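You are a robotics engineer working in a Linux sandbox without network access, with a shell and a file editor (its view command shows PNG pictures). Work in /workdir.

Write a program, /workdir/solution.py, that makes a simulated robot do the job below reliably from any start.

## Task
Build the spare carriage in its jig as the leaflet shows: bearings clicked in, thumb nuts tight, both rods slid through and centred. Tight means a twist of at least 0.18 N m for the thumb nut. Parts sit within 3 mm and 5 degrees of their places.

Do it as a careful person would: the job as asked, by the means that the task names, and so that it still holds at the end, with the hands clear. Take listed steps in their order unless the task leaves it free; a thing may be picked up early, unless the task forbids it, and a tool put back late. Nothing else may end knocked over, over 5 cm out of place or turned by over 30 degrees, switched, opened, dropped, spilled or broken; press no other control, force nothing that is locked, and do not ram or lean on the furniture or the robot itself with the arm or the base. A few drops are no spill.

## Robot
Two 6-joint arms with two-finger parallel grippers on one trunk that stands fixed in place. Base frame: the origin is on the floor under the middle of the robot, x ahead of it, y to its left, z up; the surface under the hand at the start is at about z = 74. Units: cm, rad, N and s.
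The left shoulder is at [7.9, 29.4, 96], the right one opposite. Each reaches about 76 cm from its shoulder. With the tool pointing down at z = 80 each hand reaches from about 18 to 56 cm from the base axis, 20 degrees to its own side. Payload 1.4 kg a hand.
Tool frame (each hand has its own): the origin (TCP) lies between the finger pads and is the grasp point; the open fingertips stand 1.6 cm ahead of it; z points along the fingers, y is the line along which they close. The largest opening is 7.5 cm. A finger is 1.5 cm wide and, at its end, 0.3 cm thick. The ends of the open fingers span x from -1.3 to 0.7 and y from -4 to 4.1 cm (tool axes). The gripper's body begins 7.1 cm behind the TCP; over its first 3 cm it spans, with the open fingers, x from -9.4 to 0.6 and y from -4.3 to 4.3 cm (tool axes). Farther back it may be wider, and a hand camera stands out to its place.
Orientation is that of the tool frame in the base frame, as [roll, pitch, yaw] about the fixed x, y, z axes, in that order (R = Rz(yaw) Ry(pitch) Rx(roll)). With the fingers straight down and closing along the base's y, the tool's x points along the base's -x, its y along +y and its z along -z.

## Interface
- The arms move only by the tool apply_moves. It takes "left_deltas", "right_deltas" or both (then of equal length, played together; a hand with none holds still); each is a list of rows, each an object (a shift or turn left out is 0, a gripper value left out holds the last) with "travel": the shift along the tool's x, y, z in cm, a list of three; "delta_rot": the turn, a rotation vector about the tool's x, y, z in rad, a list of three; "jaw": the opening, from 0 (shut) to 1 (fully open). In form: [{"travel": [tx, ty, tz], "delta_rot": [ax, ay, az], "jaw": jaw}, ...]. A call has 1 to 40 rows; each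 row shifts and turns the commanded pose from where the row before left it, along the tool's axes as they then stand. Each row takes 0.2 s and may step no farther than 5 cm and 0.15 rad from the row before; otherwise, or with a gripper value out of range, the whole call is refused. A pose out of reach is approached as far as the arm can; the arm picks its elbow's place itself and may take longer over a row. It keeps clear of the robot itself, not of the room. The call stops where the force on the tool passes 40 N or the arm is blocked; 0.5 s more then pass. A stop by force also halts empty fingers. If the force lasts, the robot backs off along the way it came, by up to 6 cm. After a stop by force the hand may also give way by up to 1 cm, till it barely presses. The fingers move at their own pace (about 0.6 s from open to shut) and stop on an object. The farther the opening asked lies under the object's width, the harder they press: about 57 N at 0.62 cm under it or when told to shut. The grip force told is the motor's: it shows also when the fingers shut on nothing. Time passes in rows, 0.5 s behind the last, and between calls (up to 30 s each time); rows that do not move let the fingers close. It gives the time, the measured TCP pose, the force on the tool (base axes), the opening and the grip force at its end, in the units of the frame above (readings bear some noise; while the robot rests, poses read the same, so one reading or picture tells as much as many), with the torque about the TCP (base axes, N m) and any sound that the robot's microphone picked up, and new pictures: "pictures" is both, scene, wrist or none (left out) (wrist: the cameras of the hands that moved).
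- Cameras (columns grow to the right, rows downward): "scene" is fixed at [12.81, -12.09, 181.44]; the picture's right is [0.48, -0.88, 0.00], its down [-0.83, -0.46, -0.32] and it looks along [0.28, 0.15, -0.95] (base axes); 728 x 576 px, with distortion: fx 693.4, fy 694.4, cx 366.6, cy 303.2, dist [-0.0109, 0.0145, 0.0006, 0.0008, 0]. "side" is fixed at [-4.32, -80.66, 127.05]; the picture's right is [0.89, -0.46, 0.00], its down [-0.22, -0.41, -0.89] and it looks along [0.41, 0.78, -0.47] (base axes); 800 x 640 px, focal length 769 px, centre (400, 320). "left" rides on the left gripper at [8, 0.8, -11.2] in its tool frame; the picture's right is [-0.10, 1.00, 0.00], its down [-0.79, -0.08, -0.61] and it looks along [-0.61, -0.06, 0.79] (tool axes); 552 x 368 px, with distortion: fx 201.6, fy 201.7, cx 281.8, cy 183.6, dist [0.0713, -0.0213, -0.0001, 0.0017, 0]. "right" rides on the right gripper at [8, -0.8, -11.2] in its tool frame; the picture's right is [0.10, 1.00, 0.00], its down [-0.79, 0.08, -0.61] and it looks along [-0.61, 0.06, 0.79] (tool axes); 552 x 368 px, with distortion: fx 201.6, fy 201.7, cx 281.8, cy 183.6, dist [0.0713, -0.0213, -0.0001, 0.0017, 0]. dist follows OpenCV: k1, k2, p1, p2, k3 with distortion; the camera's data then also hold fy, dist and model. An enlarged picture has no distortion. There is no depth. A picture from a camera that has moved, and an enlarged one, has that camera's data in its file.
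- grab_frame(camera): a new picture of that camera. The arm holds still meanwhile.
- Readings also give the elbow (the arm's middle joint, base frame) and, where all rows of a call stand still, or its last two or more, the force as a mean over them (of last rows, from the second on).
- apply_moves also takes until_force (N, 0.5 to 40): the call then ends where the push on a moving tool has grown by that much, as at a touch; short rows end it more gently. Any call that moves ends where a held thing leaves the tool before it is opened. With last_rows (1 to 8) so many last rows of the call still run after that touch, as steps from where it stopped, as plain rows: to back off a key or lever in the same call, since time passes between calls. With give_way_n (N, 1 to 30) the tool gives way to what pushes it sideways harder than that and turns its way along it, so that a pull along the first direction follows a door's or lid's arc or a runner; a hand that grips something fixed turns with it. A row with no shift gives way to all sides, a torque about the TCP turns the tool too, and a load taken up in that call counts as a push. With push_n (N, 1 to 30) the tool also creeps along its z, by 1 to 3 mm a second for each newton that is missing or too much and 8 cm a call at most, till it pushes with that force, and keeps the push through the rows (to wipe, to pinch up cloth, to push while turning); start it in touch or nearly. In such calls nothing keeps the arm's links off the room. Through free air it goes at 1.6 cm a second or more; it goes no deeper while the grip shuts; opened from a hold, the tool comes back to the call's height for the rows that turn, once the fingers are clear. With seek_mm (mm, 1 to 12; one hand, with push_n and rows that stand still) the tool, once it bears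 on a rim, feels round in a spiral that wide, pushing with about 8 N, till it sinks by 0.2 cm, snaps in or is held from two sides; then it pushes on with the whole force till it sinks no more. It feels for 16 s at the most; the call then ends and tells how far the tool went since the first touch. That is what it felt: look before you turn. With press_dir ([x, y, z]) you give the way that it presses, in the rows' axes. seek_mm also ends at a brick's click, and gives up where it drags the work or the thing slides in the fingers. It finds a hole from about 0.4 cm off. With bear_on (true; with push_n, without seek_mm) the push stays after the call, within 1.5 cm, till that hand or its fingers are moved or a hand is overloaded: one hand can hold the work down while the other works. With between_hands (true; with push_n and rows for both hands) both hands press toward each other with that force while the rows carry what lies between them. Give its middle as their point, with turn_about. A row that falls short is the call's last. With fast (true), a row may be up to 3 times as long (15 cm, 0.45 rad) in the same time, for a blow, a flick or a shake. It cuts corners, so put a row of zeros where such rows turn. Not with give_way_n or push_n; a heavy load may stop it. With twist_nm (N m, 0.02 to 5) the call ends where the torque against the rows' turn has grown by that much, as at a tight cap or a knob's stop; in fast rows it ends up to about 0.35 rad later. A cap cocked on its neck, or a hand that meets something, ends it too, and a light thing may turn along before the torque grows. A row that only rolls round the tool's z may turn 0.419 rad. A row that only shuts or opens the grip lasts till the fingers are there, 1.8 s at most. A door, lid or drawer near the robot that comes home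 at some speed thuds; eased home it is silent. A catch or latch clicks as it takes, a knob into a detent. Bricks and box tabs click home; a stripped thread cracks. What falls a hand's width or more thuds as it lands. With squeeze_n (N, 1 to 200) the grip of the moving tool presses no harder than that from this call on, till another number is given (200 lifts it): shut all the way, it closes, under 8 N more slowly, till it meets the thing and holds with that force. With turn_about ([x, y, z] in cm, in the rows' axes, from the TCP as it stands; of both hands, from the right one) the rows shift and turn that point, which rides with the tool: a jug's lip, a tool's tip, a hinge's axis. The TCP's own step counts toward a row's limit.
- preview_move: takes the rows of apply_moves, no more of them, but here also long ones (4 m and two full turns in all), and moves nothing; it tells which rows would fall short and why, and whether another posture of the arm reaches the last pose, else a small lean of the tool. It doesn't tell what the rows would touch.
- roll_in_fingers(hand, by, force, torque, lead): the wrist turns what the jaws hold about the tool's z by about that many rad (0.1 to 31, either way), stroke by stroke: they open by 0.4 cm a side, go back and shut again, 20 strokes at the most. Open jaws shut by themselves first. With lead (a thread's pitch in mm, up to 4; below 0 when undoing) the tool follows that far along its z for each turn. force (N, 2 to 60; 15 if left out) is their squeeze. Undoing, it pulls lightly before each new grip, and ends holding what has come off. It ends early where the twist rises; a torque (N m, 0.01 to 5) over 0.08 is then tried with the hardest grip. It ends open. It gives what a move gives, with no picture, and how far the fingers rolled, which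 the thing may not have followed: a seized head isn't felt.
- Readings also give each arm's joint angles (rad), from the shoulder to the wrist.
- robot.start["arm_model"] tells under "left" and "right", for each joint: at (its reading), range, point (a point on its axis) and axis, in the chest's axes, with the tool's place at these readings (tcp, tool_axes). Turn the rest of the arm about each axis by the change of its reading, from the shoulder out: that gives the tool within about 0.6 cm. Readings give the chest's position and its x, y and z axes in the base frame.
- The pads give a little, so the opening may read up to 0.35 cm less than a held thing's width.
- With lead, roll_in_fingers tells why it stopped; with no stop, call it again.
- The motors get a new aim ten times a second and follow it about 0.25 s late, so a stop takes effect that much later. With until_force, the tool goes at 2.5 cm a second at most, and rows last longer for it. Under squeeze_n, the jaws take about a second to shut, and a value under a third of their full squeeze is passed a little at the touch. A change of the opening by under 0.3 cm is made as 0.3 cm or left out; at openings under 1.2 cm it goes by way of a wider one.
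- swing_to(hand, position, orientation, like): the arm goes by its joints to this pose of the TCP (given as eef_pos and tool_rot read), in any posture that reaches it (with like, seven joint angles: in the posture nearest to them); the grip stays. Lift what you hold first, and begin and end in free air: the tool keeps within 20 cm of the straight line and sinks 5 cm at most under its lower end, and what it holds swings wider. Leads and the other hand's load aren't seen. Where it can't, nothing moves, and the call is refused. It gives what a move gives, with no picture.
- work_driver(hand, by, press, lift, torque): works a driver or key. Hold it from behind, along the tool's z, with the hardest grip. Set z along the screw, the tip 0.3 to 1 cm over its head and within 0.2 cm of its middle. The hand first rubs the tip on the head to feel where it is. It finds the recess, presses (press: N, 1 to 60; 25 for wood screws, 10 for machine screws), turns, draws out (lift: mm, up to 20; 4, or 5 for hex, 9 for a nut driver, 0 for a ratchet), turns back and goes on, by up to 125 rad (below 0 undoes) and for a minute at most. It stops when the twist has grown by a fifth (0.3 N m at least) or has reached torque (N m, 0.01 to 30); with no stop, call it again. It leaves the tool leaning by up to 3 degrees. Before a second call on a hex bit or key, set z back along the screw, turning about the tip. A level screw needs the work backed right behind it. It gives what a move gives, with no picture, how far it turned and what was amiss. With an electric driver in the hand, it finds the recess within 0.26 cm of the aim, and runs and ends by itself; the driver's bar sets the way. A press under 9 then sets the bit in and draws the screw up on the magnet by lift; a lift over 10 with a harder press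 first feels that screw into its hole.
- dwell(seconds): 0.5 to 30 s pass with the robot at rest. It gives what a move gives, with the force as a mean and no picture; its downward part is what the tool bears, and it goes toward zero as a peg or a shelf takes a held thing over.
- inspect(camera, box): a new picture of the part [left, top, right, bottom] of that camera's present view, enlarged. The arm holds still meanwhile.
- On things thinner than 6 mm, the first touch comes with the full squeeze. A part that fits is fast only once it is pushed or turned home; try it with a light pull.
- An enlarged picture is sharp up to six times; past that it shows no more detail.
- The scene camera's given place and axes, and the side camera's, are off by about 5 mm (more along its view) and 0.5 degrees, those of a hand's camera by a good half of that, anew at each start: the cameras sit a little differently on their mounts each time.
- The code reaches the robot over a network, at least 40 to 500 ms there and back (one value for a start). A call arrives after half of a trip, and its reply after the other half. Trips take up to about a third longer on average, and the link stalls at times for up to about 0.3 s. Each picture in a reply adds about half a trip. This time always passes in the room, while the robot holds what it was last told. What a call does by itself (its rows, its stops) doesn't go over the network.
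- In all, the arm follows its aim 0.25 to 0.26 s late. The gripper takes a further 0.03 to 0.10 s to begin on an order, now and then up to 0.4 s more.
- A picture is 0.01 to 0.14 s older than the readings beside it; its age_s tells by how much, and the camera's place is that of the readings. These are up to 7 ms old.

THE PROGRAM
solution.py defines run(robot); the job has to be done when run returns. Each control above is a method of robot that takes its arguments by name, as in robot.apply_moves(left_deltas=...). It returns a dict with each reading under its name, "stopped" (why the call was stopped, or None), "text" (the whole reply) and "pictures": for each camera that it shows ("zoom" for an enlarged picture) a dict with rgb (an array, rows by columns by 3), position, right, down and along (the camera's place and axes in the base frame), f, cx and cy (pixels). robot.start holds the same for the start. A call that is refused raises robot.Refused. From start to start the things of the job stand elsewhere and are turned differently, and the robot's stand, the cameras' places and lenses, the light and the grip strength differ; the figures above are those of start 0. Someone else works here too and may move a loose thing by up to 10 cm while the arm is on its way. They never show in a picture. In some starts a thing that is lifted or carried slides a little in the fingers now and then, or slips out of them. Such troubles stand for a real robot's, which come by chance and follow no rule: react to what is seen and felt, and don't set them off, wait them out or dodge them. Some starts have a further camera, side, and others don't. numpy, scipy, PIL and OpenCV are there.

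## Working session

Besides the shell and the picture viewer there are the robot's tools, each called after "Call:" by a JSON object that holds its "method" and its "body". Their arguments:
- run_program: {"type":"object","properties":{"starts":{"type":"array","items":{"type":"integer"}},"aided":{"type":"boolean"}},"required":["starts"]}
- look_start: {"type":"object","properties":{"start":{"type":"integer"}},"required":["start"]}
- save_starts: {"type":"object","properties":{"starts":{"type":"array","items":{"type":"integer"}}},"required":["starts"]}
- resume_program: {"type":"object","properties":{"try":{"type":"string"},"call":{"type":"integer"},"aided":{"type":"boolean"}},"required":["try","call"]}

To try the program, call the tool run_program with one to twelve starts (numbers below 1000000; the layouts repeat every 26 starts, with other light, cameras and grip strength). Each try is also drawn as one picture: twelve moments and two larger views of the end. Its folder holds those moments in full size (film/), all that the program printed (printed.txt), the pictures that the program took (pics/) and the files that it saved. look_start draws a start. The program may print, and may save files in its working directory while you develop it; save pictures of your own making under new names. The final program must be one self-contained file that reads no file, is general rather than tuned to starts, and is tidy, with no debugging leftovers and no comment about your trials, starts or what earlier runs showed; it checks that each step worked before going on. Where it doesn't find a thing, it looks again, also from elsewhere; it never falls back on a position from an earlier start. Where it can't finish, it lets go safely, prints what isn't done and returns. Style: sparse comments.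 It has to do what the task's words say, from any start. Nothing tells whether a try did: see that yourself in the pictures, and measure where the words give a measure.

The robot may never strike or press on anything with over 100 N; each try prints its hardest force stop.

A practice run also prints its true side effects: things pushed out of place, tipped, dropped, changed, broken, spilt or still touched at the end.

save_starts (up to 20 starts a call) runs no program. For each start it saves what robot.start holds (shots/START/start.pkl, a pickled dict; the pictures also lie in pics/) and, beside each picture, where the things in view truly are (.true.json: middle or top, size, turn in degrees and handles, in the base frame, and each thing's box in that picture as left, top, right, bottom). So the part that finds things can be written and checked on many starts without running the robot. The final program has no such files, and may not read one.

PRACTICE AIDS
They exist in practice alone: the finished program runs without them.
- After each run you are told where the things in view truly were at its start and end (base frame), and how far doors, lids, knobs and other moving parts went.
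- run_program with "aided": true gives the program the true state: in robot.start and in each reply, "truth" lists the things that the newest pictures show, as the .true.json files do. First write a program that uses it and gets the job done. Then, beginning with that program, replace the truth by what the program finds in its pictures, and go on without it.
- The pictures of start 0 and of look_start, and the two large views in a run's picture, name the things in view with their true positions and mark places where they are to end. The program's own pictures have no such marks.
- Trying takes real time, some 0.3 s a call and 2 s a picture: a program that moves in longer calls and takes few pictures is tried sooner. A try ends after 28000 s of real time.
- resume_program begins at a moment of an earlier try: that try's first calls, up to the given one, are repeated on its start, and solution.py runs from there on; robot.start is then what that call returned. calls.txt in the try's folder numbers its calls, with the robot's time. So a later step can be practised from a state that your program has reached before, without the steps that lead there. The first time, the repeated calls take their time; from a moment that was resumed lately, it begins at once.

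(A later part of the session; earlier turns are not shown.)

```bash
cd /workdir && cat src/a_geom.py src/b_vision.py src/c_models.py
```

```text
import copy
import functools
import itertools
import math

import cv2
import numpy as np
from scipy import ndimage, spatial
from scipy.spatial.transform import Rotation

# ---------------------------------------------------------------- geometry

RAD = math.pi / 180
UP = np.array([0.0, 0.0, 1.0])
TABLE = 74.0


def vec(*a):
    return np.array(a, float)


def norm(v):
    return float(np.linalg.norm(v))


def unit(v):
    return np.asarray(v, float) / max(norm(v), 1e-12)


def cross(a, b):
    return vec(a[1] * b[2] - a[2] * b[1], a[2] * b[0] - a[0] * b[2], a[0] * b[1] - a[1] * b[0])


def ramp(x, low, high):
    return np.clip((x - low) / (high - low), 0, 1)


def rot(v):
    return cv2.Rodrigues(np.asarray(v, float).reshape(3, 1))[0]


def rotvec(R):
    return Rotation.from_matrix(R).as_rotvec()


def wrap(a, period=2 * math.pi):
    return (a + period / 2) % period - period / 2


def level(angle):
    return vec(math.cos(angle), math.sin(angle), 0)


def swing(a, b):
    """The shortest turn from direction a to direction b."""
    return unit(cross(a, b)) * math.atan2(norm(cross(a, b)), a @ b)


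def about(axis):
    """Axes whose z is this direction."""
    x = unit(cross(axis, UP)) if abs(axis[2]) < 0.999 else unit(cross(vec(0, 1, 0), axis))
    return np.stack([x, cross(axis, x), axis], 1)


class Pose:
    def __init__(self, R=None, p=None):
        self.R = np.eye(3) if R is None else np.array(R, float)
        self.p = np.zeros(3) if p is None else np.array(p, float)

    def __matmul__(self, other):
        R = self.R @ other.R
        return Pose(1.5 * R - 0.5 * R @ R.T @ R, self.R @ other.p + self.p)

    def __call__(self, points):
        return np.asarray(points, float) @ self.R.T + self.p

    def inv(self):
        return Pose(self.R.T, -self.R.T @ self.p)

    def moved(self, shift):
        return Pose(self.R, self.p + shift)

    def turned(self, v, about=None):
        about = self.p if about is None else about
        Q = rot(v)
        return Pose(Q @ self.R, about + Q @ (self.p - about))

    def toward(self, other, t):
        return Pose(self.R @ rot(t * rotvec(self.R.T @ other.R)), self.p + t * (other.p - self.p))

    def gap(self, other):
        return norm(other.p - self.p), norm(rotvec(self.R.T @ other.R))


def tool_axes(yaw, tilt, roll=0.0):
    """Fingers down, leaning toward the heading `yaw` by `tilt`, the camera on the other side."""
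    down = np.diag([-1.0, 1.0, -1.0])
    return rot([0, 0, yaw]) @ rot([0, -tilt, 0]) @ down @ rot([0, 0, roll])


# ---------------------------------------------------------------- arm kinematics

SHOULDER, UPPER, FORE, WRIST, ELBOW_SET = 2.0, 26.4, 25.225, 7.4, 0.24
FLANGE = vec(4.4, 0, 16.63)
LIMITS = np.array([[-2.583, 3.019], [-1.535, 2.059], [0.035, 3.054],
                   [-1.535, 1.535], [0.035, 3.106], [-2.059, 2.059]])
MIRROR = np.diag([1.0, -1.0, 1.0])


class Kinematics:
    """Closed-form model of one arm; the left is the mirror image of the right."""

    def __init__(self, side, base):
        self.M = MIRROR if side == "left" else np.eye(3)
        self.base = np.array(base, float)

    def chain(self, q):
        out, side = level(q[0]), level(q[0] + math.pi / 2)
        along = lambda a: math.sin(a) * out + math.cos(a) * UP
        a3 = q[1] + q[2] + q[3]
        shoulder = SHOULDER * out
        elbow = shoulder + UPPER * along(q[1])
        wrist = elbow + FORE * along(q[1] + q[2] - ELBOW_SET)
        centre = wrist + WRIST * along(a3)
        z = math.sin(q[4]) * along(a3) + math.cos(q[4]) * side
        w = along(a3 + math.pi / 2)
        x = math.cos(q[5]) * w + math.sin(q[5]) * cross(z, w)
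        R = np.stack([x, cross(z, x), z], 1)
        points = np.array([0 * out, shoulder, elbow, wrist, centre, centre]) @ self.M + self.base
        axes = np.array([UP, side, side, side, w, z]) @ self.M * self.M[1, 1]
        return Pose(self.M @ R @ self.M, self.M @ (centre + R @ FLANGE) + self.base), points, axes

    def forward(self, q):
        return self.chain(q)[0]

    def jacobian(self, q):
        pose, points, axes = self.chain(q)
        return np.vstack([np.cross(axes, pose.p - points).T, axes.T])

    def inverse(self, pose):
        """Joint angles, and the reach to spare in cm (below zero: out of reach)."""
        R = self.M @ pose.R @ self.M
        centre = self.M @ (pose.p - self.base) - R @ FLANGE
        q0 = math.atan2(centre[1], centre[0])
        out, side = level(q0), level(q0 + math.pi / 2)
        x, z = R[:, 0], R[:, 2]
        a3 = math.atan2(z @ out, z[2]) % (2 * math.pi)
        r = centre @ out - WRIST * math.sin(a3) - SHOULDER
        h = centre[2] - WRIST * math.cos(a3)
        d = math.hypot(r, h)
        bend = math.acos(max(-1, min(1, (d * d - UPPER ** 2 - FORE ** 2) / (2 * UPPER * FORE))))
        q1 = math.atan2(r, h) - math.atan2(FORE * math.sin(bend), UPPER + FORE * math.cos(bend))
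        q2 = bend + ELBOW_SET
        w = math.cos(a3) * out - math.sin(a3) * UP
        q = vec(q0, q1, q2, a3 - q1 - q2, math.acos(max(-1, min(1, z @ side))),
                math.atan2(-R[:, 1] @ w, x @ w))
        return q, UPPER + FORE - d

    def spare(self, pose):
        """Room to the nearest limit: cm of reach, or tenths of a radian of a joint."""
        q, reach = self.inverse(pose)
        return min(reach, 10 * float(np.min(np.minimum(q - LIMITS[:, 0], LIMITS[:, 1] - q))))


# ---------------------------------------------------------------- pictures and model fitting

ANY, DARK, GOLD, WOOD, STEEL, BLUE, WHITE, BRASS, SKIP = range(9)
TINT = {DARK: (40, 38, 40), GOLD: (200, 160, 80), WOOD: (200, 150, 95), BLUE: (25, 55, 130),
        WHITE: (200, 195, 180), BRASS: (170, 120, 30), ANY: (130, 150, 115)}


def contrast_table():
    """For two materials, the colour change expected across their border (zero: any change)."""
    table = np.zeros((9, 9, 3), np.float32)
    for a in TINT:
        for b in TINT:
            if a != b and (DARK in (a, b) or not {a, b} & {BRASS, WHITE}):
                table[a, b] = unit(vec(*TINT[b]) - vec(*TINT[a]))
    return table


CONTRAST = contrast_table()


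class Picture:
    """An undistorted picture; pose is the camera's (x right, y down, z along the view)."""

    def __init__(self, data):
        self.f, self.c = float(data["f"]), vec(data["cx"], data["cy"])
        rgb = data["rgb"]
        self.h, self.w = rgb.shape[:2]
        if "dist" in data:
            K = np.array([[self.f, 0, self.c[0]], [0, data["fy"], self.c[1]], [0, 0, 1]])
            rgb = cv2.undistort(rgb, K, np.asarray(data["dist"], float), None,
                                np.array([[self.f, 0, self.c[0]], [0, self.f, self.c[1]], [0, 0, 1]]))
        self.rgb = rgb.astype(np.float32)
        u, _, v = np.linalg.svd(np.array([data["right"], data["down"], data["along"]], float).T)
        self.pose = Pose(u @ v, data["position"])
        self.blurred = {}

    def smooth(self, sigma):
        if sigma not in self.blurred:
            self.blurred[sigma] = cv2.GaussianBlur(self.rgb, (0, 0), sigma)
        return self.blurred[sigma]

    def pixel(self, local):
        return self.f * local[..., :2] / np.maximum(local[..., 2:], 0.5) + self.c

    def project(self, points):
        return self.pixel(self.pose.inv()(points))

    def rays(self, uv):
        n = (np.asarray(uv, float) - self.c) / self.f
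        return np.concatenate([n, np.ones_like(n[..., :1])], -1)

    def on_level(self, uv, z):
        d = self.rays(uv) @ self.pose.R.T
        return self.pose.p + d * ((z - self.pose.p[2]) / np.minimum(d[..., 2:], -1e-3))

    def inside(self, uv, margin=0):
        return np.all((uv >= margin) & (uv <= vec(self.w, self.h) - 1 - margin), -1)


def sample(image, uv):
    uv = np.asarray(uv, np.float32)
    flat = uv.reshape(len(uv), -1, 2)
    out = cv2.remap(image, flat[..., 0], flat[..., 1], cv2.INTER_LINEAR, borderMode=cv2.BORDER_REPLICATE)
    return out.reshape(uv.shape[:-1] + image.shape[2:])


class Solid:
    """A convex solid between two rings of corners."""

    def __init__(self, low, high, side, cap=None, creased=False):
        n = len(low)
        self.corners = np.vstack([low, high]).astype(float)
        self.creased = creased
        c, i = self.corners, np.arange(n)
        j = (i + 1) % n
        cap_normal = lambda r: np.cross(r - r.mean(0), np.roll(r, -1, 0) - r.mean(0)).sum(0)
        normals = np.vstack([np.cross(c[j + n] - c[i], c[i + n] - c[j]), cap_normal(c[:n]), cap_normal(c[n:])])
        normals /= np.linalg.norm(normals, axis=1)[:, None]
        middles = np.vstack([(c[i] + c[j] + c[i + n] + c[j + n]) / 4, c[:n].mean(0), c[n:].mean(0)])
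        normals *= np.sign(np.sum(normals * (middles - c.mean(0)), 1))[:, None]
        self.normals, self.offsets = normals, np.sum(normals * middles, 1)
        self.material = np.array([side] * n + [side if cap is None else cap] * 2)
        self.edges = np.vstack([np.c_[i, j, i, i * 0 + n], np.c_[i + n, j + n, i, i * 0 + n + 1],
                                np.c_[j, j + n, i, j]])

    def placed(self, pose):
        other = copy.copy(self)
        other.corners, other.normals = pose(self.corners), self.normals @ pose.R.T
        other.offsets = self.offsets + other.normals @ pose.p
        return other

    def hit(self, eye, rays):
        slope = rays @ self.normals.T
        t = (self.offsets - self.normals @ eye) / np.where(np.abs(slope) < 1e-9, 1e-9, slope)
        enter = np.where(slope < 0, t, -np.inf)
        face = enter.argmax(1)
        near = enter[np.arange(len(rays)), face]
        far = np.where(slope >= 0, t, np.inf).min(1)
        return np.where((near < far) & (near > 0), near, np.inf), self.material[face]


def prism(outline, z0, z1, side, cap=None, **kw):
    outline = np.asarray(outline, float)
    return Solid(np.c_[outline, np.full(len(outline), z0)], np.c_[outline, np.full(len(outline), z1)], side, cap, **kw)


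def oblong(x, y, hx, hy, radius=0.0):
    signs = ((1, 1), (-1, 1), (-1, -1), (1, -1))
    steps = np.linspace(0, math.pi / 2, 4) if radius else [0]
    return np.array([(x + sx * (hx - radius) + radius * math.cos(a + k * math.pi / 2),
                      y + sy * (hy - radius) + radius * math.sin(a + k * math.pi / 2))
                     for k, (sx, sy) in enumerate(signs) for a in steps])


def ring(radius, z, n=32, x=0.0, y=0.0):
    a = np.arange(n) * 2 * math.pi / n
    r = radius * 2 / (1 + math.cos(math.pi / n))
    return np.c_[x + r * np.cos(a), y + r * np.sin(a), np.full(n, z)]


def cylinder(radius, z0, z1, side, cap=None, n=32, x=0.0, y=0.0, top=None, **kw):
    return Solid(ring(radius, z0, n, x, y), ring(top or radius, z1, n, x, y), side, cap, **kw)


def cast(pic, scene, uv):
    """Depth and material seen at these pixels; scene lists (solids, pose in the camera's axes)."""
    depth, material = np.full(len(uv), np.inf), np.full(len(uv), ANY)
    rays = pic.rays(uv)
    for solids, pose in scene:
        eye = pose.inv().p
        for s in solids:
            local = pose(s.corners)
            if local[:, 2].max() < 0.5:
                continue
            px = pic.pixel(local)
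            lo, hi = px.min(0), px.max(0)
            near = np.flatnonzero((uv[:, 0] >= lo[0]) & (uv[:, 0] <= hi[0]) & (uv[:, 1] >= lo[1]) & (uv[:, 1] <= hi[1]))
            if len(near):
                t, m = s.hit(eye, rays[near] @ pose.R)
                nearer = t < depth[near]
                depth[near[nearer]], material[near[nearer]] = t[nearer], m[nearer]
    return depth, material


class Outline:
    """Points on the borders of a body that a picture should show."""

    def __init__(self, pic, solids, pose, others=(), spacing=4.0, clear=2.5, margin=3):
        eye = pose.inv().p
        a, b, inward, crease = [], [], [], []
        for s in solids:
            front = s.normals @ eye > s.offsets
            v0, v1, f0, f1 = s.edges.T
            rim = front[f0] != front[f1]
            fold = front[f0] & front[f1] & (f1 >= len(s.normals) - 2)
            fold &= (s.material[f0] != s.material[f1]) | s.creased
            keep = (rim | fold) & (s.material[0] != SKIP)
            a.append(s.corners[v0[keep]])
            b.append(s.corners[v1[keep]])
            inward.append(np.tile(s.corners.mean(0), (keep.sum(), 1)))
            crease.append(np.full(keep.sum(), s.creased))
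        a, b, inward, crease = map(np.concatenate, (a, b, inward, crease))
        pa, pb = pic.pixel(pose(a)), pic.pixel(pose(b))
        length = np.minimum(np.linalg.norm(pb - pa, axis=1), 2000)
        start = np.r_[0, np.cumsum(length)]
        s = np.arange(spacing / 2, start[-1], spacing)
        e = np.searchsorted(start, s, "right") - 1
        points = a[e] + (b - a)[e] * ((s - start[e]) / length[e])[:, None]
        local = pose(points)
        uv = pic.pixel(local)
        ok = pic.inside(uv, margin) & (local[:, 2] > 2)
        e, points, local, uv = e[ok], points[ok], local[ok], uv[ok]
        t = pic.pixel(local + 1e-3 * (b - a)[e] @ pose.R.T) - uv
        n = np.c_[t[:, 1], -t[:, 0]] / np.maximum(np.linalg.norm(t, axis=1), 1e-12)[:, None]
        n *= np.where(np.sum(n * (pic.pixel(pose(inward[e])) - uv), 1) > 0, -1, 1)[:, None]
        offsets = vec(-clear, -0.3, 0.3, clear)
        depth, m = cast(pic, [(solids, pose), *others], (uv + offsets[:, None, None] * n).reshape(-1, 2))
        depth, m = depth.reshape(4, -1), m.reshape(4, -1)
        slack = 0.2 + 4 * local[:, 2] / pic.f
        ok = (np.minimum(depth[1], depth[2]) > local[:, 2] - slack) & (np.minimum(depth[1], depth[2]) < local[:, 2] + 1)
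        ok &= (m[1] != m[2]) | crease[e]
        ok &= (m[0] == m[1]) & (m[2] == m[3]) & (m[1] != SKIP) & (m[2] != SKIP)
        ok &= ~(np.isin(m[1], (GOLD, WOOD)) & np.isin(m[2], (GOLD, WOOD)))
        self.pic, self.points, self.normals = pic, points[ok], n[ok]
        self.inner, self.outer = m[1][ok], m[2][ok]

    def keep(self, mask):
        self.points, self.normals, self.inner, self.outer = (
            x[mask] for x in (self.points, self.normals, self.inner, self.outer))
        return self

    def response(self, uv, steps, sigma):
        """Strength of the expected kind of edge at steps along the normals."""
        image, n = self.pic.smooth(sigma), self.normals[:, None]
        at = uv[:, None] + steps[None, :, None] * n
        slope = (sample(image, at + sigma * n) - sample(image, at - sigma * n))
        expected = CONTRAST[self.inner, self.outer]
        size = np.linalg.norm(slope, axis=2)
        along = np.einsum("nsc,nc->ns", slope, expected)
        return np.where(expected.any(1)[:, None], np.maximum(along, 0), size) * self.pic.inside(at, 1)

    def search(self, pose, reach):
        """The nearest strong edge along each normal, and how far it is to be trusted."""
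        uv = self.pic.pixel(pose(self.points))
        step = max(0.5, reach / 12)
        steps = np.arange(-reach - step, reach + 1.5 * step, step)
        r = self.response(uv, steps, 1.0 if reach < 8 else 1.8)
        peak = (r[:, 1:-1] >= r[:, :-2]) & (r[:, 1:-1] > r[:, 2:])
        merit = np.sqrt(r[:, 1:-1]) * peak * np.exp(-0.5 * (steps[1:-1] / reach) ** 2)
        k, i = merit.argmax(1) + 1, np.arange(len(uv))
        left, mid, right = r[i, k - 1], r[i, k], r[i, k + 1]
        shift = steps[k] + step * np.clip(0.5 * (right - left) / np.maximum(2 * mid - left - right, 1e-6), -1, 1)
        trust = np.clip((mid - 4) / 20, 0, 1) * (merit.max(1) > 0)
        return uv + shift[:, None] * self.normals, trust


def stiffness(shift, turn, axes=np.eye(3)):
    """Information matrix of a pose from its spreads (cm, rad) along the columns of axes."""
    W = np.zeros((6, 6))
    W[:3, :3] = axes @ np.diag(np.ones(3) / np.square(shift)) @ axes.T
    W[3:, 3:] = axes @ np.diag(np.ones(3) / np.square(turn)) @ axes.T
    return W


class Fit:
    """Fits a body's pose (camera axes) to the edges in pictures taken from one place."""

    def __init__(self, pics, solids, pose, firmness, others=(), reaches=(10, 5, 2.5), prior=None,
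                 choose=None, spacing=4.0):
        prior = prior or pose
        self.pose, self.support, self.count, self.information = pose, 0.0, 0, firmness
        for reach in reaches:
            self.outlines = [Outline(p, solids, self.pose, others, spacing) for p in pics]
            self.outlines = [o for o in (o.keep(choose(o)) if choose else o for o in self.outlines) if len(o.points)]
            if not self.outlines:
                self.support, self.count = 0.0, 0
                return
            for _ in range(2):
                self.settle([o.search(self.pose, reach) for o in self.outlines], reach, prior, firmness)

    def settle(self, found, reach, prior, firmness):
        trust = np.concatenate([t for _, t in found])
        self.count = len(trust)
        for scale in np.geomspace(reach, max(1.0, reach / 2.5), 4):
            rows, misses = [], []
            for o, (target, _) in zip(self.outlines, found):
                X = self.pose(o.points)
                g = o.pic.f / X[:, 2:] * np.c_[o.normals, -np.sum(o.normals * X[:, :2], 1) / X[:, 2]]
                rows.append(np.c_[g, np.cross(X - self.pose.p, g)])
                misses.append(np.sum((target - o.pic.pixel(X)) * o.normals, 1))
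            J, self.miss = np.vstack(rows), np.concatenate(misses)
            self.weight = trust / (1 + (self.miss / scale) ** 2) ** 2
            w = self.weight / (0.25 * scale ** 2 * (1 + self.count / 40))
            self.information = J.T @ (J * w[:, None]) + firmness
            pull = np.r_[prior.p - self.pose.p, rotvec(prior.R @ self.pose.R.T)]
            d = np.linalg.solve(self.information, J.T @ (w * self.miss) + firmness @ pull)
            self.pose = Pose(rot(d[3:]) @ self.pose.R, self.pose.p + d[:3])
        self.good = (np.abs(self.miss) < 1.3) & (trust > 0.2)
        self.support = float(self.good.mean())


def slide(pic, solids, pose, others, span, choose=None, turns=(0.0,)):
    """Coarse search: turns the camera, by up to span pixels, till the body's outline lies on edges."""
    k = max(1, int(round(span / 24)))
    image = cv2.resize(pic.smooth(0.8 * k), None, fx=1 / k, fy=1 / k, interpolation=cv2.INTER_AREA)
    gx, gy = (cv2.Sobel(image, cv2.CV_32F, dx, 1 - dx, scale=0.25) for dx in (1, 0))
    m = int(span / k) + 1
    pad = lambda g: np.pad(g, ((3 * m, 3 * m), (3 * m, 3 * m), (0, 0)))
    gx, gy = pad(gx), pad(gy)
    o = Outline(pic, solids, pose, others, 5.0, clear=1.0, margin=-span)
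    o.keep(choose(o) if choose else np.ones(len(o.points), bool))
    if len(o.points) < 8:
        return pose
    o.keep(np.linspace(0, len(o.points) - 1, min(len(o.points), 220)).astype(int))
    expected = CONTRAST[o.inner, o.outer].astype(float)
    best, middle = (-1.0, pose), unit(pose(o.points).mean(0))
    d = np.arange(-m, m + 1)
    nearness = np.exp(-0.25 * (d[:, None] ** 2 + d ** 2) / m ** 2)
    for turn in turns:
        turned = pose.turned(turn * middle, np.zeros(3))
        at = np.round((pic.pixel(turned(o.points)) + 0.5) / k - 0.5).astype(int) + 3 * m
        at = np.clip(at, m, np.array(gx.shape[1::-1]) - m - 1)
        total = np.zeros((2 * m + 1, 2 * m + 1))
        for (u, v), n, e in zip(at, o.normals, expected):
            window = np.s_[v - m:v + m + 1, u - m:u + m + 1]
            g = n[0] * gx[window] + n[1] * gy[window]
            total += np.minimum(np.maximum(g @ e, 0) if e.any() else np.linalg.norm(g, axis=2), 40)
        total = cv2.GaussianBlur(total, (0, 0), 0.8) * nearness
        v, u = np.unravel_index(total.argmax(), total.shape)
        if total[v, u] > best[0]:
            aim = unit(pic.rays(pic.pixel(middle * 10) + k * vec(u - m, v - m)))
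            best = total[v, u], turned.turned(np.cross(middle, aim), np.zeros(3))
    return best[1]


# ---------------------------------------------------------------- the things

# Carriage axes: origin in the middle of the base plate's top, the rods along y.
DECK = TABLE + 2.3
CORNERS = [(1, 1), (1, -1), (-1, 1), (-1, -1)]
CLIPS = [vec(4.2 * sx, 3.6 * sy, 1.05) for sx, sy in CORNERS]
PINS = [vec(1.3 * sx, 1.7 * sy, 1.9) for sx, sy in CORNERS]
STUDS = [vec(0, 4.8 * sy, 3.6) for sy in (1, -1)]


def disc(radius, z, material, x=0.0, y=0.0):
    return cylinder(radius, z - 0.002, z + 0.002, ANY, material, n=16, x=x, y=y)


def jig_solids():
    stand = [prism(oblong(0, 0, 7.35, 7.9), -2.3, -0.5, WOOD)]
    plate = [prism(oblong(0, 0, 5.6, 6.2, 0.4), -0.5, 0, DARK, GOLD)]
    for (sx, sy), (x, y, _), (px, py, top) in zip(CORNERS, CLIPS, PINS):
        stand += [prism(oblong(6.12 * sx, 1.4 * sy, 0.47, 0.59), -0.5, -0.07, DARK),
                  prism(oblong(2.4 * sx, 6.71 * sy, 0.99, 0.46), -0.5, -0.07, DARK)]
        plate += [prism(oblong(x, y, 1.1, 1.55), 0, 0.3, DARK),
                  cylinder(0.45, 0, 0.3, STEEL, n=12, x=px, y=py),
                  cylinder(0.25, 0.3, top - 0.18, STEEL, n=12, x=px, y=py),
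                  cylinder(0.25, top - 0.18, top, STEEL, n=12, x=px, y=py, top=0.16)]
        for s in (1, -1):
            plate += [prism(oblong(x + 0.96 * s, y, 0.13, 0.5), 0.3, 1.23, DARK),
                      prism(oblong(x, y + 1.4 * s, 0.6, 0.14), 0.3, 0.55, DARK)]
    for x, y, top in STUDS:
        plate += [cylinder(0.3, 0, top - 0.14, STEEL, n=12, y=y),
                  cylinder(0.3, top - 0.14, top, STEEL, n=12, y=y, top=0.21)]
    return stand, plate


STAND, PLATE = jig_solids()
JIG = STAND + PLATE


class Kind:
    """A shape; a round part has its axis along z."""

    def __init__(self, name, solids, radius=0.0, half=0.0, zoom=6.0):
        self.name, self.solids, self.radius, self.half, self.zoom = name, solids, radius, half, zoom
        points = []
        for s in solids:
            step = max(0.22, np.ptp(s.corners, axis=0).max() / 45)
            points += [np.linspace(a, b, 2 + int(norm(b - a) / step)) for a, b in s.corners[s.edges[:, :2]]]
        points = np.vstack(points)
        self.points = points[np.unique(np.round(points / 0.17), axis=0, return_index=True)[1]]
        self.slabs = [s for s in solids if np.sort(np.ptp(s.corners, axis=0))[1] > 2]

    def extent(self, axis):
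        """How far the part reaches below its middle."""
        return self.half * abs(axis[2]) + self.radius * math.hypot(axis[0], axis[1])


class Thing:
    def __init__(self, kind, pose, merit=0.0):
        self.kind, self.pose, self.merit = kind, pose, merit
        self.mounted = False


def blocks(name, material, *boxes):
    return Kind(name, [prism(oblong(*box[:4]), *box[4:], material) for box in boxes])


BEARING = Kind("bearing", [cylinder(0.75, -1.19, 1.19, STEEL), disc(0.57, 1.2, DARK), disc(0.57, -1.2, DARK)], 0.75, 1.2)
IDLER = Kind("idler", [cylinder(0.9, 0.55, 0.7, BLUE, creased=True), cylinder(0.62, -0.55, 0.55, BLUE),
                       cylinder(0.9, -0.7, -0.55, BLUE, creased=True)], 0.9, 0.7)
SPACER = Kind("spacer", [cylinder(0.7, -0.98, 0.98, WHITE, creased=True)], 0.7, 1.0)
NUT = Kind("nut", [cylinder(1.272, -0.21, 0.61, BRASS), cylinder(0.67, -0.65, -0.21, BRASS),
                   disc(0.327, 0.65, ANY), disc(0.327, -0.65, ANY)], 1.3, 0.65, zoom=3.3)
ROD = Kind("rod", [cylinder(0.4, -9.93, 9.93, STEEL, n=16)], 0.4, 10.0)
COVER = Kind("cover", [prism(oblong(0, 0, 2.5, 6.2, 0.5), -0.25, 0.25, DARK, GOLD)]
             + [disc(0.33, 0.25, DARK, y=y) for y in (4.8, -4.8)])
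WANTED = {BEARING: 4, IDLER: 4, SPACER: 2, NUT: 2}
CARRIAGE, HOLDER = Kind("carriage", PLATE), Kind("jig", STAND)
BOARD = Kind("parts board", [prism(oblong(0, 0, 7, 10), 0, 0.8, WOOD)] + [
    solid for y in (-7.2, -2.4, 2.4, 7.2) for peg, ridge in ((4.7, -3.5), (0.1, -5.3))
    for solid in (cylinder(0.2, 0.8, 1.4, STEEL, n=8, x=peg, y=y), prism(oblong(ridge, y, 0.15, 0.6), 0.8, 1.15, WOOD))])
ROD_REST = blocks("rod rest", WOOD, (0, 0, 4, 6, 0, 0.6), *[(0, y, 3.3, 0.6, 0.6, 1.6) for y in (5, -5)],
                  *[(x, y, 0.15, 0.6, 1.6, 2) for y in (5, -5) for x in (-2.8, -1.6, 1.6, 2.8)])
COVER_REST = blocks("cover rest", WOOD, (0, 0, 2.2, 4.5, 0, 0.5), *[(0, y, 2.9, 0.55, 0, 1.4) for y in (3.7, -3.7)])
PLATFORM = blocks("robot's platform", DARK, (0, 0, 16.3, 43.7, 0, 10.8))
LEAFLET = Kind("leaflet", [Solid(*[[(0, y, 0), (17, y, 25.5), (19, y, 0)] for y in (-21.3, 21.3)], WHITE)])

# Gripper in tool axes. A finger's sections: z, x of its back, y of its inner and its outer face.
OPENING, FRONT, TIP = 7.5, 0.6, vec(0, 0, 1.2)
SECTIONS = [(1.49, -0.65, -0.02, 0.24), (-1.14, -2.81, 0.03, 0.71), (-4.5, -6.44, 0.45, 2.11)]


def finger_solids(width):
    solids = []
    for s in (1, -1):
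        rings = [np.array([(x, s * (width / 2 + y), z) for x, y in
                           ((FRONT, inner), (FRONT, outer), (back, outer), (back, inner))])
                 for z, back, inner, outer in SECTIONS]
        solids += [Solid(a, b, DARK) for a, b in zip(rings, rings[1:])]
    return solids + [prism(oblong(-4.4, 0, 5.1, max(4.3, width / 2 + 2.8)), -8.7, -4.5, SKIP)]
```

```bash
cd /workdir && cat src/d_arm.py src/e_find.py
```

```text
# ---------------------------------------------------------------- one arm

GAINS = vec(80, 80, 80, 10, 10, 10)                       # N m per rad
DRAG = vec(0.005, 0.028, 0.018, 0.023, 0.017, 0.014)      # how far friction holds a joint back
SLACK = vec(3.0, 2.2, 0.4, 0.9, 3.3, 2.1) / 1000          # play between a motor and its link
GRAIN = vec(0.6, 0.8, 1.0, 1.2, 1.5, 3.0) / 1000          # smaller steps are not made
# What the motors' readings miss (joint offsets, sag under weight, the stand's place): mean and spread.
USUAL = np.r_[np.zeros(6), -0.008, -0.003, -0.016, 0, np.zeros(3)]
UNKNOWN = np.r_[0.03, 0.025, 0.025, 0.04, 0.04, 0.05, 0.005, 0.005, 0.006, 0.006, 2.0, 2.0, 0.7]
JOINTS = np.arange(6)


class Setback(Exception):
    """A step went wrong and has to be tried anew."""


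class Stuck(Exception):
    """The job can't be carried on."""


def twist(a, b):
    """The shift and turn that take pose a to pose b."""
    return np.r_[b.p - a.p, rotvec(b.R @ a.R.T)]


class Arm:
    """Commands joint angles through the tool's rows, ahead of the joints by their friction."""

    def __init__(self, robot, side):
        self.robot, self.side, self.sign = robot, side, 1 if side == "left" else -1
        points = robot.start["arm_model"][side]["point"]
        self.kin = Kinematics(side, vec(*points[0][:2], points[1][2]) + np.round(robot.start["chest position"], 1))
        self.q, self.play = np.delete(robot.start[side + "_joint angles"], 2), np.zeros(6)
        self.heard = ""
        self.read(robot.start)
        self.lens = robot.start["pictures"][side]
        first = Picture(self.lens)
        self.mount = self.eye = self.reading.inv() @ first.pose
        self.looks, self.tint = 1, table_tint(first, vec(-0.16, -0.2))
        self.errors, self.spread, self.trim = USUAL, np.diag(UNKNOWN ** 2), Pose()
        self.drag = np.array([DRAG, 0 * DRAG, -DRAG])
        self.jaw, self.held, self.hold, self.gripped = OPENING, None, Pose(), 0.0
        self.resume()

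    def read(self, reply):
        self.reading = Pose(Rotation.from_euler("xyz", reply[self.side + "_tool_rot"]).as_matrix(),
                            reply[self.side + "_eef_pos"])
        self.follow(self.sharpen(np.delete(reply[self.side + "_joint angles"], 2), self.reading, 0.035, 0.0018))
        self.width, self.stopped = reply[self.side + "_grip_width"], reply["stopped"]
        self.reply = reply
        self.heard += reply.get("heard") or ""

    def sharpen(self, q, pose, shift, turn):
        J, W = self.kin.jacobian(q), stiffness(shift, turn)
        return q + np.linalg.solve(J.T @ W @ J + np.eye(6) / 0.002 ** 2, J.T @ W @ twist(self.kin.forward(q), pose))

    def follow(self, q):
        self.q, self.play = q, np.clip(self.play + q - self.q, -SLACK, SLACK)

    def links(self):
        return self.q - self.play

    def resume(self):
        """Commands the arm to where it stands."""
        self.aim, here = self.q.copy(), self.kin.forward(self.q)
        self.read(self.robot.swing_to(hand=self.side, position=here.p.tolist(),
                                      orientation=Rotation.from_matrix(here.R).as_euler("xyz").tolist()))
        self.way, self.load = np.zeros(6, int), np.zeros(6)

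    def bend(self, q, errors):
        pose, points, axes = self.kin.chain(q)
        masses = np.array([points[2], points[3], pose([-4.4, 0, -12])])
        levers = [(masses[min(j - 1, 2):] - points[j]).sum(0) for j in range(1, 5)]
        weight = [a[0] * r[1] - a[1] * r[0] for a, r in zip(axes[1:5], levers)]
        return errors[:6] + np.r_[0, errors[6:10] * weight / vec(60, 40, 12, 5), 0]

    def model(self, q, errors):
        return self.kin.forward(q + self.bend(q, errors)).moved(errors[10:])

    def pose(self, q=None):
        return self.trim @ self.model(self.links() if q is None else q, self.errors)

    def solve(self, pose):
        """Link angles at which the tool has this pose, and the room left to the arm's limits."""
        bent, reach = self.kin.inverse((self.trim.inv() @ pose).moved(-self.errors[10:]))
        if reach < 0:
            return bent, reach
        q = bent - self.bend(bent, self.errors)
        straight = (UPPER + FORE) * (1 - math.cos(max(0.0, q[2] - ELBOW_SET) / 2))
        return q, min(reach, straight, 10 * float(np.min(np.minimum(q - LIMITS[:, 0], LIMITS[:, 1] - q))) - 0.3)

    def send(self, aims, **options):
        """Runs through these commanded joint angles, a row for each."""
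        steps, last = [], self.aim
        for aim in aims:
            shift, turn = self.kin.forward(last).gap(self.kin.forward(aim))
            n = max(1, math.ceil(max(shift / 4.6, turn / 0.14)))
            steps += [last + (aim - last) * (i + 1) / n for i in range(n)]
            last = aim
        for first in range(0, len(steps), 40):
            poses = [self.kin.forward(q) for q in [self.aim] + steps[first:first + 40]]
            rows = [{"travel": d.p.tolist(), "delta_rot": rotvec(d.R).tolist(), "jaw": self.jaw / OPENING}
                    for d in (a.inv() @ b for a, b in zip(poses, poses[1:]))]
            self.read(self.robot.apply_moves(**{self.side + "_deltas": rows}, **options))
            self.aim, stopped = steps[first + len(rows) - 1], self.stopped
            trace(self, len(rows))  #DBG
            if stopped:
                self.resume()
            if self.held and self.width < self.gripped - 0.45:
                raise Setback("the " + self.held.kind.name + " slipped out")
            if stopped:
                raise Setback(stopped)

    def glide(self, goals, force=None, free=True, rest=1, push=False, **options):
        """Moves the links through these angles, ending with this force (N) on what the tool touches."""
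        at, fresh = self.links(), np.zeros(6, bool)
        aim = self.q + np.clip(self.aim - self.load - self.q, self.drag[2], self.drag[0])
        before, load = self.load, np.zeros(6)
        if force is not None:
            load = self.kin.jacobian(goals[-1])[:3].T @ force / 100 / GAINS
        aims, start = [], self.q
        for i, goal in enumerate(goals):
            moves = np.abs(goal - at) > GRAIN
            self.way = np.where(moves, np.sign(goal - at), self.way).astype(int)
            at, fresh = np.where(moves, goal, at), fresh | moves
            aim = np.where(moves, goal + self.way * SLACK + self.drag[1 - self.way, JOINTS], aim)
            if push:
                load = self.kin.jacobian(goal)[:3].T @ force / 100 / GAINS
            aims.append(aim + before + (load - before) * min(1, (i + 1) / (2 if push else len(goals))))
            self.follow(np.where(moves & (np.abs(goal - goals[-1]) > 0.03), goal + self.way * SLACK, self.q))
        self.load = load
        self.send(aims + aims[-1:] * rest, **options)
        if free and force is None and not before.any():
            for j in np.flatnonzero(fresh):
                way = self.way[j]
                behind = self.aim[j] - self.q[j] + 0.002 * way * (abs(self.q[j] - start[j]) < GRAIN[j] / 2)
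                behind = way * DRAG[j] + np.clip(behind - way * DRAG[j], -0.025, 0.025)
                self.drag[1 - way, j] += 0.75 * (behind - self.drag[1 - way, j])

    def press(self, force, rows=4):
        """Presses with this force on what the tool touches, from the posture in which it stands."""
        load = self.kin.jacobian(self.links())[:3].T @ force / 100 / GAINS
        before, aim = self.aim, self.q + load + DRAG * np.clip(load / DRAG, -1, 1)
        self.load = aim - self.q
        self.send([before + (aim - before) * min(1, (i + 1) / rows) for i in range(rows + 1)])

    def easiest(self, direction, skew):
        """The direction, within an angle of this one, in which a push loads the wrist least."""
        J = self.kin.jacobian(self.links())[:3, 3:].T
        across = about(direction)[:, :2]
        lean = across @ np.linalg.lstsq(J @ across, -J @ direction, rcond=None)[0]
        return direction + unit(lean) * min(norm(lean), math.tan(skew))

    def sweep(self, a, b, step=3.5):
        """Joint angles from a to b, easing off toward the end."""
        shift, angle = self.kin.forward(a).gap(self.kin.forward(b))
        n = math.ceil(1.4 * max(shift / step, angle / 0.11, np.abs(b - a).max() / 0.15)) + 1
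        return [a + (b - a) * s * s * (3 - 2 * s) for s in np.arange(1, n + 1) / n]

    def line(self, a, b, step=1.0):
        """Joint angles along the straight way between two poses."""
        shift, angle = a.gap(b)
        n = max(1, math.ceil(1.3 * max(shift / step, angle / (0.06 * step))))
        return [self.solve(a.toward(b, math.sin(s * math.pi / 2)))[0] for s in np.arange(1, n + 1) / n]

    def move(self, pose, step=1.0, **options):
        self.glide(self.line(self.pose(), pose, step), **options)

    def miss(self, pose, point):
        """What a point of the tool still lacks of its place at this pose."""
        return pose(point) - self.pose()(point)

    def settle(self, pose, point, near=0.035, tries=4):
        """Brings a point of the tool to its place, moving as few joints as will do."""
        for _ in range(tries):
            here, J = self.pose(), self.kin.jacobian(self.links())
            J[:3] += np.cross(J[3:].T, here.R @ point).T
            weight = 1 / vec(0.02, 0.02, 0.04, 0.006, 0.006, 0.006)
            error = np.r_[self.miss(pose, point), rotvec(pose.R @ here.R.T)] * weight
            if norm(error[:3]) < near / 0.02 and norm(error[3:]) < 3:
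                return
            J, choices = J * weight[:, None], []
            for used in itertools.product((False, True), repeat=6):
                step = np.linalg.lstsq(J * used, error, rcond=1e-6)[0]
                step *= np.abs(step) > GRAIN
                noise = GRAIN * np.where(step * self.way < 0, 2.0, 0.6) * (step != 0)
                choices.append((norm(error - J @ step) ** 2 + norm(J * noise) ** 2, step))
            step = min(choices, key=lambda c: c[0])[1]
            if not step.any():
                return
            self.glide([self.links() + step])

    def open(self, width):
        self.held, self.jaw = None, min(width, OPENING)
        self.send([self.aim])

    def shut(self, force):
        self.jaw = 0.0
        self.send([self.aim] * 2, squeeze_n=force)

    def camera(self):
        return self.pose() @ self.eye

    def box(self, points, zoom):
        """The part of the camera's view that holds these points."""
        lens, local = self.lens, self.camera().inv()(points)
        n = local[:, :2] / np.maximum(local[:, 2:], 1)
        r = np.minimum(np.sum(n * n, 1, keepdims=True), 2.5)
        uv = lens["f"] * n * (1 + lens["dist"][0] * r + lens["dist"][1] * r * r) + [lens["cx"], lens["cy"]]
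        size = vec(*lens["rgb"].shape[1::-1])
        lo, hi = np.clip(uv.min(0), 0, size), np.clip(uv.max(0), 0, size)
        half = size / 2 * np.clip(((hi - lo) / size).max(), 1 / zoom, 1)
        middle = np.clip((lo + hi) / 2, half, size - half)
        return np.r_[middle - half, middle + half]

    def look(self, box):
        pic = Picture(self.robot.inspect(camera=self.side, box=np.round(box).astype(int).tolist())["pictures"]["zoom"])
        self.looks += 1
        self.mount = self.mount.toward(self.reading.inv() @ pic.pose, 1 / max(self.looks, 12))
        self.follow(self.sharpen(self.q, pic.pose @ self.mount.inv(), 0.008, 0.0004))
        pic.pose, pic.links, pic.tint = self.camera(), self.links(), self.tint
        pic.hand = finger_solids(self.width), self.eye.inv()
        keep(self, pic)  #DBG
        return pic

    def look_at(self, points, zoom=6.0):
        return self.look(self.box(points, zoom))

    def find_fingers(self):
        """Measures where the camera sits on the gripper."""
        solids, nominal = finger_solids(self.width), self.mount.inv()
        pic = self.look_at(self.pose()(np.vstack([s.corners for s in solids[:4]])))
        fit = Fit([pic], solids, slide(pic, solids, nominal, (), 25), stiffness(0.3, 0.003), prior=nominal)
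        if fit.support > 0.7:
            self.eye = fit.pose.inv()
        return fit.support > 0.7

    def expect(self, place):
        """A fixed thing's pose before the camera, its change with the arm's errors, and its spread."""
        seen = lambda errors: (self.model(self.links(), errors) @ self.eye).inv() @ place
        pose = seen(self.errors)
        H = np.array([twist(pose, seen(self.errors + d)) for d in 1e-4 * np.eye(len(UNKNOWN))]).T / 1e-4
        return pose, H, H @ self.spread @ H.T

    def learn(self, place, fit):
        """Corrects the arm's model by a fitted view of a thing whose place is known."""
        noise = np.linalg.inv(fit.information) + np.linalg.inv(stiffness(0.12, 0.003))
        before = self.errors
        for _ in range(2):
            pose, H, spread = self.expect(place)
            gain = self.spread @ H.T @ np.linalg.inv(spread + noise)
            self.errors = before + gain @ (twist(pose, fit.pose) + H @ (self.errors - before))
        self.spread = self.spread - gain @ H @ self.spread

    def anchor(self, place, seen):
        """Trims the model, for moves close by, so that a thing seen at this pose is at its place."""
        self.trim = place @ (self.camera() @ seen).inv() @ self.trim


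# ---------------------------------------------------------------- finding things

CELL = 0.25
AREA = (14, -66, 96, 62)


def grid(z, cell=CELL, area=AREA):
    x, y = np.meshgrid(np.arange(area[0], area[2], cell), np.arange(area[1], area[3], cell), indexing="ij")
    return np.stack([x, y, np.full_like(x, z)], -1)


def look_up(pic, image, points):
    """The image's values at these points, and which of them the picture shows."""
    uv = pic.project(points)
    seen = pic.inside(uv, 1) & (pic.pose.inv()(points)[..., 2] > 3)
    return sample(image, uv), seen & (sample(shade(pic, [pic.hand], 0.3), uv) < 0.5)


def shade(pic, scene, margin=0.0):
    """The part of the picture that these solids (with poses in the camera's axes) cover."""
    mask = np.zeros((pic.h, pic.w), np.uint8)
    for solids, pose in scene:
        for s in solids:
            local = pose(s.corners)
            if local[:, 2].max() > 2:
                hull = cv2.convexHull(np.round(pic.pixel(local)).astype(np.int32))
                cv2.fillConvexPoly(mask, hull, 1)
                width = round(2 * margin * pic.f / max(local[:, 2].mean(), 6))
                if width > 1:
                    cv2.polylines(mask, [hull], True, 1, width)
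    return mask.astype(np.float32)


def chroma(rgb):
    light = np.log(rgb + 8)
    return np.stack([light[..., 0] - light[..., 1], light[..., 2] - light[..., 1]], -1)


def table_tint(pic, guess):
    hues = chroma(pic.smooth(0.8)[::4, ::4]).reshape(-1, 2)
    for reach in (0.16, 0.08):
        near = np.linalg.norm(hues - guess, axis=1) < reach
        if near.mean() > 0.15:
            guess = np.median(hues[near], 0)
    return guess


def off_table(pic):
    """Each pixel's hue, as a difference from the table's."""
    return chroma(pic.smooth(max(0.8, pic.f / 700))) - table_tint(pic, pic.tint).astype(np.float32)


def colours(pic):
    """How far each pixel looks like the green table, like wood or gold, and like paper."""
    red, blue = np.moveaxis(off_table(pic), -1, 0)
    green = ramp(np.hypot(red, 0.7 * blue), 0.16, 0.09)
    warm = ramp(red, 0.18, 0.28) * ramp(blue - red, -0.2, -0.35)
    paper = ramp(red, 0.07, 0.13) * ramp(blue - red, -0.3, -0.2) * ramp(pic.smooth(0.8)[..., 1], 80, 120)
    return np.stack([green, warm, paper], -1).astype(np.float32)


def mosaic(pics, z):
    """The colours on one level as seen from above, each place from its best view."""
    points, total, weights = grid(z), 0.0, 1e-30
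    for pic in pics:
        view, seen = look_up(pic, colours(pic), points)
        ray = points - pic.pose.p
        weight = seen * (pic.f * np.abs(ray[..., 2]) / np.linalg.norm(ray, axis=-1) ** 3) ** 6
        total, weights = total + view * weight[..., None], weights + weight
    return (total / weights[..., None]).astype(np.float32), points


def within(x, y, hx, hy):
    return (np.abs(x) < hx) & (np.abs(y) < hy)


def match(contrast, points, inside, around, yaws, size):
    """Where and how turned a shape stands out best from its surroundings."""
    u, v = np.meshgrid(*[np.arange(-size, size + 0.01, CELL)] * 2, indexing="ij")
    found = []
    for yaw in yaws:
        x, y = (u * math.cos(a) + v * math.sin(a) for a in (yaw, yaw + math.pi / 2))
        a, b = inside(x, y), around(x, y) & ~inside(x, y)
        score = cv2.filter2D(contrast, -1, (a / a.sum() - b / b.sum()).astype(np.float32), borderType=cv2.BORDER_CONSTANT)
        i = np.unravel_index(score.argmax(), score.shape)
        found.append((score[i] / 2, Pose(rot(yaw * UP), points[i])))
    return max(found, key=lambda f: f[0])


def find_slab(pics, z, hx, hy, taken):
    """Searches for a wooden or golden oblong away from the things already found."""
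    view, points = mosaic(pics, z)
    contrast = view[..., 1] - view[..., 0]
    for thing in taken:
        local, size = thing.pose.inv()(points), np.abs(thing.kind.points).max(0)
        contrast[within(local[..., 0], local[..., 1], size[0] + 0.3, size[1] + 0.3)] = -0.3
    return match(contrast, points, lambda x, y: within(x, y, hx, hy), lambda x, y: within(x, y, hx + 1.5, hy + 1.5),
                 np.arange(-90, 90, 3) * RAD, math.ceil(math.hypot(hx, hy)) + 2)


def find_leaflet(pics):
    view, points = mosaic(pics, TABLE)
    return match(view[..., 2] - view[..., 0], points, lambda x, y: within(x - 0.6, y, 0.6, 21),
                 lambda x, y: within(x + 0.4, y, 1.6, 23), np.arange(-45, 45, 1.5) * RAD, 24)


def find_table(pics):
    """The outline of the table's top, as far as it was seen."""
    view, points = mosaic(pics, TABLE)
    green = cv2.morphologyEx((view[..., 0] > 0.5).astype(np.uint8), cv2.MORPH_OPEN, np.ones((5, 5)))
    labels, n = ndimage.label(green)
    large = np.flatnonzero(np.bincount(labels.ravel(), minlength=n + 1)[1:] > 1500) + 1
    hull = cv2.convexHull(points[np.isin(labels, large)][:, :2].astype(np.float32))
    return prism(cv2.approxPolyDP(hull, 0.4, True)[:, 0], TABLE - 1, TABLE, ANY)


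def inset(table, points):
    """How far these points lie inside the table's outline."""
    return np.min(table.offsets[:-2] - points @ table.normals[:-2].T, -1)


def find_jig(pic):
    """Searches a picture for four dark clips on a yellow plate; gives the best fit."""
    cell = 0.4
    points = grid(DECK + 0.3, cell)
    warm, seen = look_up(pic, colours(pic)[..., 1], points)
    u, v = np.meshgrid(*[np.arange(-24, 25) * cell] * 2, indexing="ij")
    found = []
    for yaw in np.arange(-90, 90, 10) * RAD:
        for scale in (0.88, 1.0, 1.13):
            x, y = (np.abs(u * math.cos(a) + v * math.sin(a)) / scale for a in (yaw, yaw + math.pi / 2))
            clips = within(x - 4.2, y - 3.6, 1.0, 1.4)
            plate = within(x, y, 7, 7.5) & ~within(x - 4.2, y - 3.6, 1.5, 2.0)
            score = cv2.filter2D(warm * seen, -1, (plate / plate.sum() - clips / clips.sum()).astype(np.float32))
            i = np.unravel_index(score.argmax(), score.shape)
            found.append((score[i], yaw, scale, vec(*points[i][:2], DECK)))
    fits = []
    for _, yaw, scale, place in sorted(found, key=lambda f: -f[0])[:6]:
        pose = pic.pose.inv() @ Pose(rot(yaw * UP), place)
        pose = slide(pic, JIG, Pose(pose.R, pose.p / scale), [pic.hand], 12, turns=np.arange(-2, 3) * 0.04)
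        fits.append(Fit([pic], JIG, pose, stiffness(3, 0.08), [pic.hand], reaches=(10, 7, 4, 2.5)))
    return max(fits, key=lambda fit: fit.support * min(fit.count, 150))


def attitudes(kind):
    """The directions in which a loose part's axis may point."""
    rings = [(0, 1), (28, 6), (58, 10)] + ([(90, 12), (180, 1)] if kind is NUT else [(90, 24)])
    return [math.cos(tilt * RAD) * UP + math.sin(tilt * RAD) * level(2 * math.pi * k / n)
            for tilt, n in rings for k in range(n // 2 if n == 24 else n)]


def floor_at(things, point):
    """The height of what a part at this place rests on."""
    tops = [TABLE]
    for t in things:
        if t.kind in (BOARD, HOLDER, CARRIAGE, COVER, ROD_REST):
            slab, local = t.kind.solids[0].corners, t.pose.inv()(point)
            if within(local[0], local[1], *slab[:, :2].max(0)):
                tops.append(t.pose.p[2] + slab[:, 2].max())
    return max(tops)


class PartFinder:
    """Finds small parts in one picture by their hue, and fits their outlines."""

    def __init__(self, pic, things, table, doubt=0.5):
        self.pic, self.things, self.table = pic, things, table
        seen = lambda kinds: [(t.kind.solids, pic.pose.inv() @ t.pose) for t in things if t.kind in kinds]
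        self.hue = off_table(pic)
        wood = shade(pic, seen([BOARD, HOLDER, COVER, COVER_REST, ROD_REST]), doubt) > 0
        warm = wood & (colours(pic)[..., 1] > 0.8)
        tint = np.median(self.hue[warm], 0) if warm.sum() > 400 else vec(0.34, -0.23)
        distance = np.linalg.norm(self.hue, axis=2)
        distance[wood] = np.minimum(distance, np.linalg.norm(self.hue - tint, axis=2) - 0.04)[wood]
        mounted = [(t.kind.solids, pic.pose.inv() @ t.pose) for t in things if t.mounted]
        dark = [([s for s in solids if s.material[-1] != WOOD and s.material[-1] != GOLD], pose)
                for solids, pose in seen([CARRIAGE, HOLDER, ROD, LEAFLET])]
        self.hidden = np.maximum(shade(pic, dark + mounted, doubt), shade(pic, [pic.hand], 0.25))
        self.odd = (ramp(distance, 0.06, 0.15) * (1 - self.hidden)).astype(np.float32)
        self.others = [pic.hand] + seen([BOARD, HOLDER, COVER])

    def shows(self, point):
        uv = self.pic.project(footprint(point, 1.0, 0.5))
        return self.pic.inside(uv).all() and sample(self.hidden, uv).mean() < 0.15

    def seeds(self):
        points = grid(TABLE + 1)
        odd, seen = look_up(self.pic, self.odd, points)
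        odd = cv2.GaussianBlur(odd * seen * (inset(self.table, points) > -0.5), (0, 0), 0.45 / CELL)
        peaks = (odd > 0.3) & (odd == cv2.dilate(odd, np.ones((9, 9))))
        found = []
        for point in points[peaks][np.argsort(-odd[peaks])]:
            if inset(self.table, point) > 0.3 and all(norm(point - p) > 1.3 for p in found):
                found.append(point)
        return found

    def kinds(self, uv, scale):
        """The kinds of part that have the hue seen here."""
        around = uv + 0.5 * scale * np.stack(np.meshgrid(*[np.linspace(-1, 1, 7)] * 2), -1)
        odd = sample(self.odd, around) > 0.5
        if odd.sum() < 6:
            return []
        red, blue = np.median(sample(self.hue, around)[odd], 0)
        if blue - red > 0.45:
            return [IDLER]
        return [NUT] if blue < -0.15 else [NUT, BEARING, SPACER]

    def outlines(self, kind, uv, scale):
        """Poses at which this kind's silhouette covers the odd pixels, the best first."""
        pic, k, m = self.pic, scale / 12, 48
        around = uv + k * np.stack(np.meshgrid(*[np.arange(-m, m + 1)] * 2), -1)
        known = (1 - sample(self.hidden, around)) * pic.inside(around)
        odd = (sample(self.odd, around) * known + 0.3 * (1 - known)).astype(np.float32)
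        floor, found = floor_at(self.things, pic.on_level(uv, TABLE + 1.3)), []
        for axis in attitudes(kind):
            z = floor + kind.extent(axis)
            pose, mask = Pose(about(axis), pic.on_level(uv, z)), np.zeros((69, 69), np.uint8)
            for s in kind.solids:
                px = (pic.project(pose(s.corners)) - uv) / k + 34
                cv2.fillConvexPoly(mask, cv2.convexHull(np.round(px * 8).astype(np.int32)), 1, shift=3)
            rim = cv2.dilate(mask, np.ones((9, 9))) - mask
            score = cv2.matchTemplate(odd, (mask / mask.sum() - rim / rim.sum()).astype(np.float32), cv2.TM_CCORR)
            v, u = np.unravel_index(score.argmax(), score.shape)
            usual = abs(axis[2]) < 0.1 if kind is BEARING else axis[2] > 0.99
            found.append((score[v, u] + 0.04 * usual, Pose(pose.R, pic.on_level(uv + k * vec(u - 14, v - 14), z))))
        return sorted(found, key=lambda f: -f[0])

    def face(self, kind, pose):
        """Brightness round the bore at the end that faces the camera, against the surroundings."""
        pic, light = self.pic, self.pic.smooth(0.8)[..., 1]
        facing = -unit(pose.p) @ pose.R[:, 2]
        uv = pic.pixel(pose(ring(0.8 if kind is NUT else 0.48, math.copysign(kind.half, facing), 16)))
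        uv = uv[pic.inside(uv) & (sample(self.hidden, uv) < 0.5)]
        near = (shade(pic, [(kind.solids, pose)], 1.5) > 0) & (self.odd < 0.2) & (self.hidden < 0.5)
        if abs(facing) < 0.3 or len(uv) < 6 or not near.any():
            return None
        return np.median(sample(light, uv)) / np.percentile((np.where(self.hue[..., 0] > 0.2, 0.85, 1) * light)[near], 70)

    def likeness(self, kind, pose, grey):
        """A bearing's ends are dark, a spacer's bright, and a nut is grey only where it glares."""
        upward = abs((self.pic.pose.R @ pose.R)[2, 2])
        usual = 0.1 * (upward < 0.25 if kind is BEARING else upward > 0.95)
        if not grey:
            return usual
        face = self.face(kind, pose)
        if face is None:
            return usual + {BEARING: 0.0, SPACER: -0.15, NUT: -0.6}[kind]
        bounds = {BEARING: (1.0, 0.65), SPACER: (0.5 + 0.3 * upward, 0.75 + 0.3 * upward), NUT: (1.0, 1.25)}[kind]
        return usual + 0.6 * ramp(face, *bounds) - 0.55

    def part_at(self, point, tries=2):
        pic, uv = self.pic, self.pic.project(point)
        scale, found = pic.f / pic.pose.inv()(point)[2], []
        kinds = self.kinds(uv, scale)
        for kind in kinds:
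            for score, pose in self.outlines(kind, uv, scale)[:tries]:
                if score > 0.4:
                    firm = stiffness(vec(0.5, 0.5, 0.3), 0.15, pic.pose.R.T)
                    fit = Fit([pic], kind.solids, pic.pose.inv() @ pose, firm, self.others, spacing=max(1.5, scale / 12),
                              reaches=(max(3, 0.3 * scale), max(2.5, 0.12 * scale), 2.5))
                    merit = score + fit.support * min(1, fit.count / 40) + self.likeness(kind, fit.pose, len(kinds) > 1)
                    found.append(Thing(kind, pic.pose @ fit.pose, merit))
                    found[-1].info = (score, fit.support, fit.count, merit); found[-1].fit = fit  #DBG
        return max(found, key=lambda t: t.merit, default=None)

    def parts(self):
        found = [self.part_at(seed) for seed in self.seeds()]
        return distinct([t for t in found if t and t.merit > 1.15])


def distinct(things, apart=1.4):
    """The best of those that stand at one place."""
    kept = []
    for thing in sorted(things, key=lambda t: -t.merit):
        if all(norm((thing.pose.p - t.pose.p)[:2]) > apart for t in kept):
            kept.append(thing)
    return kept
```

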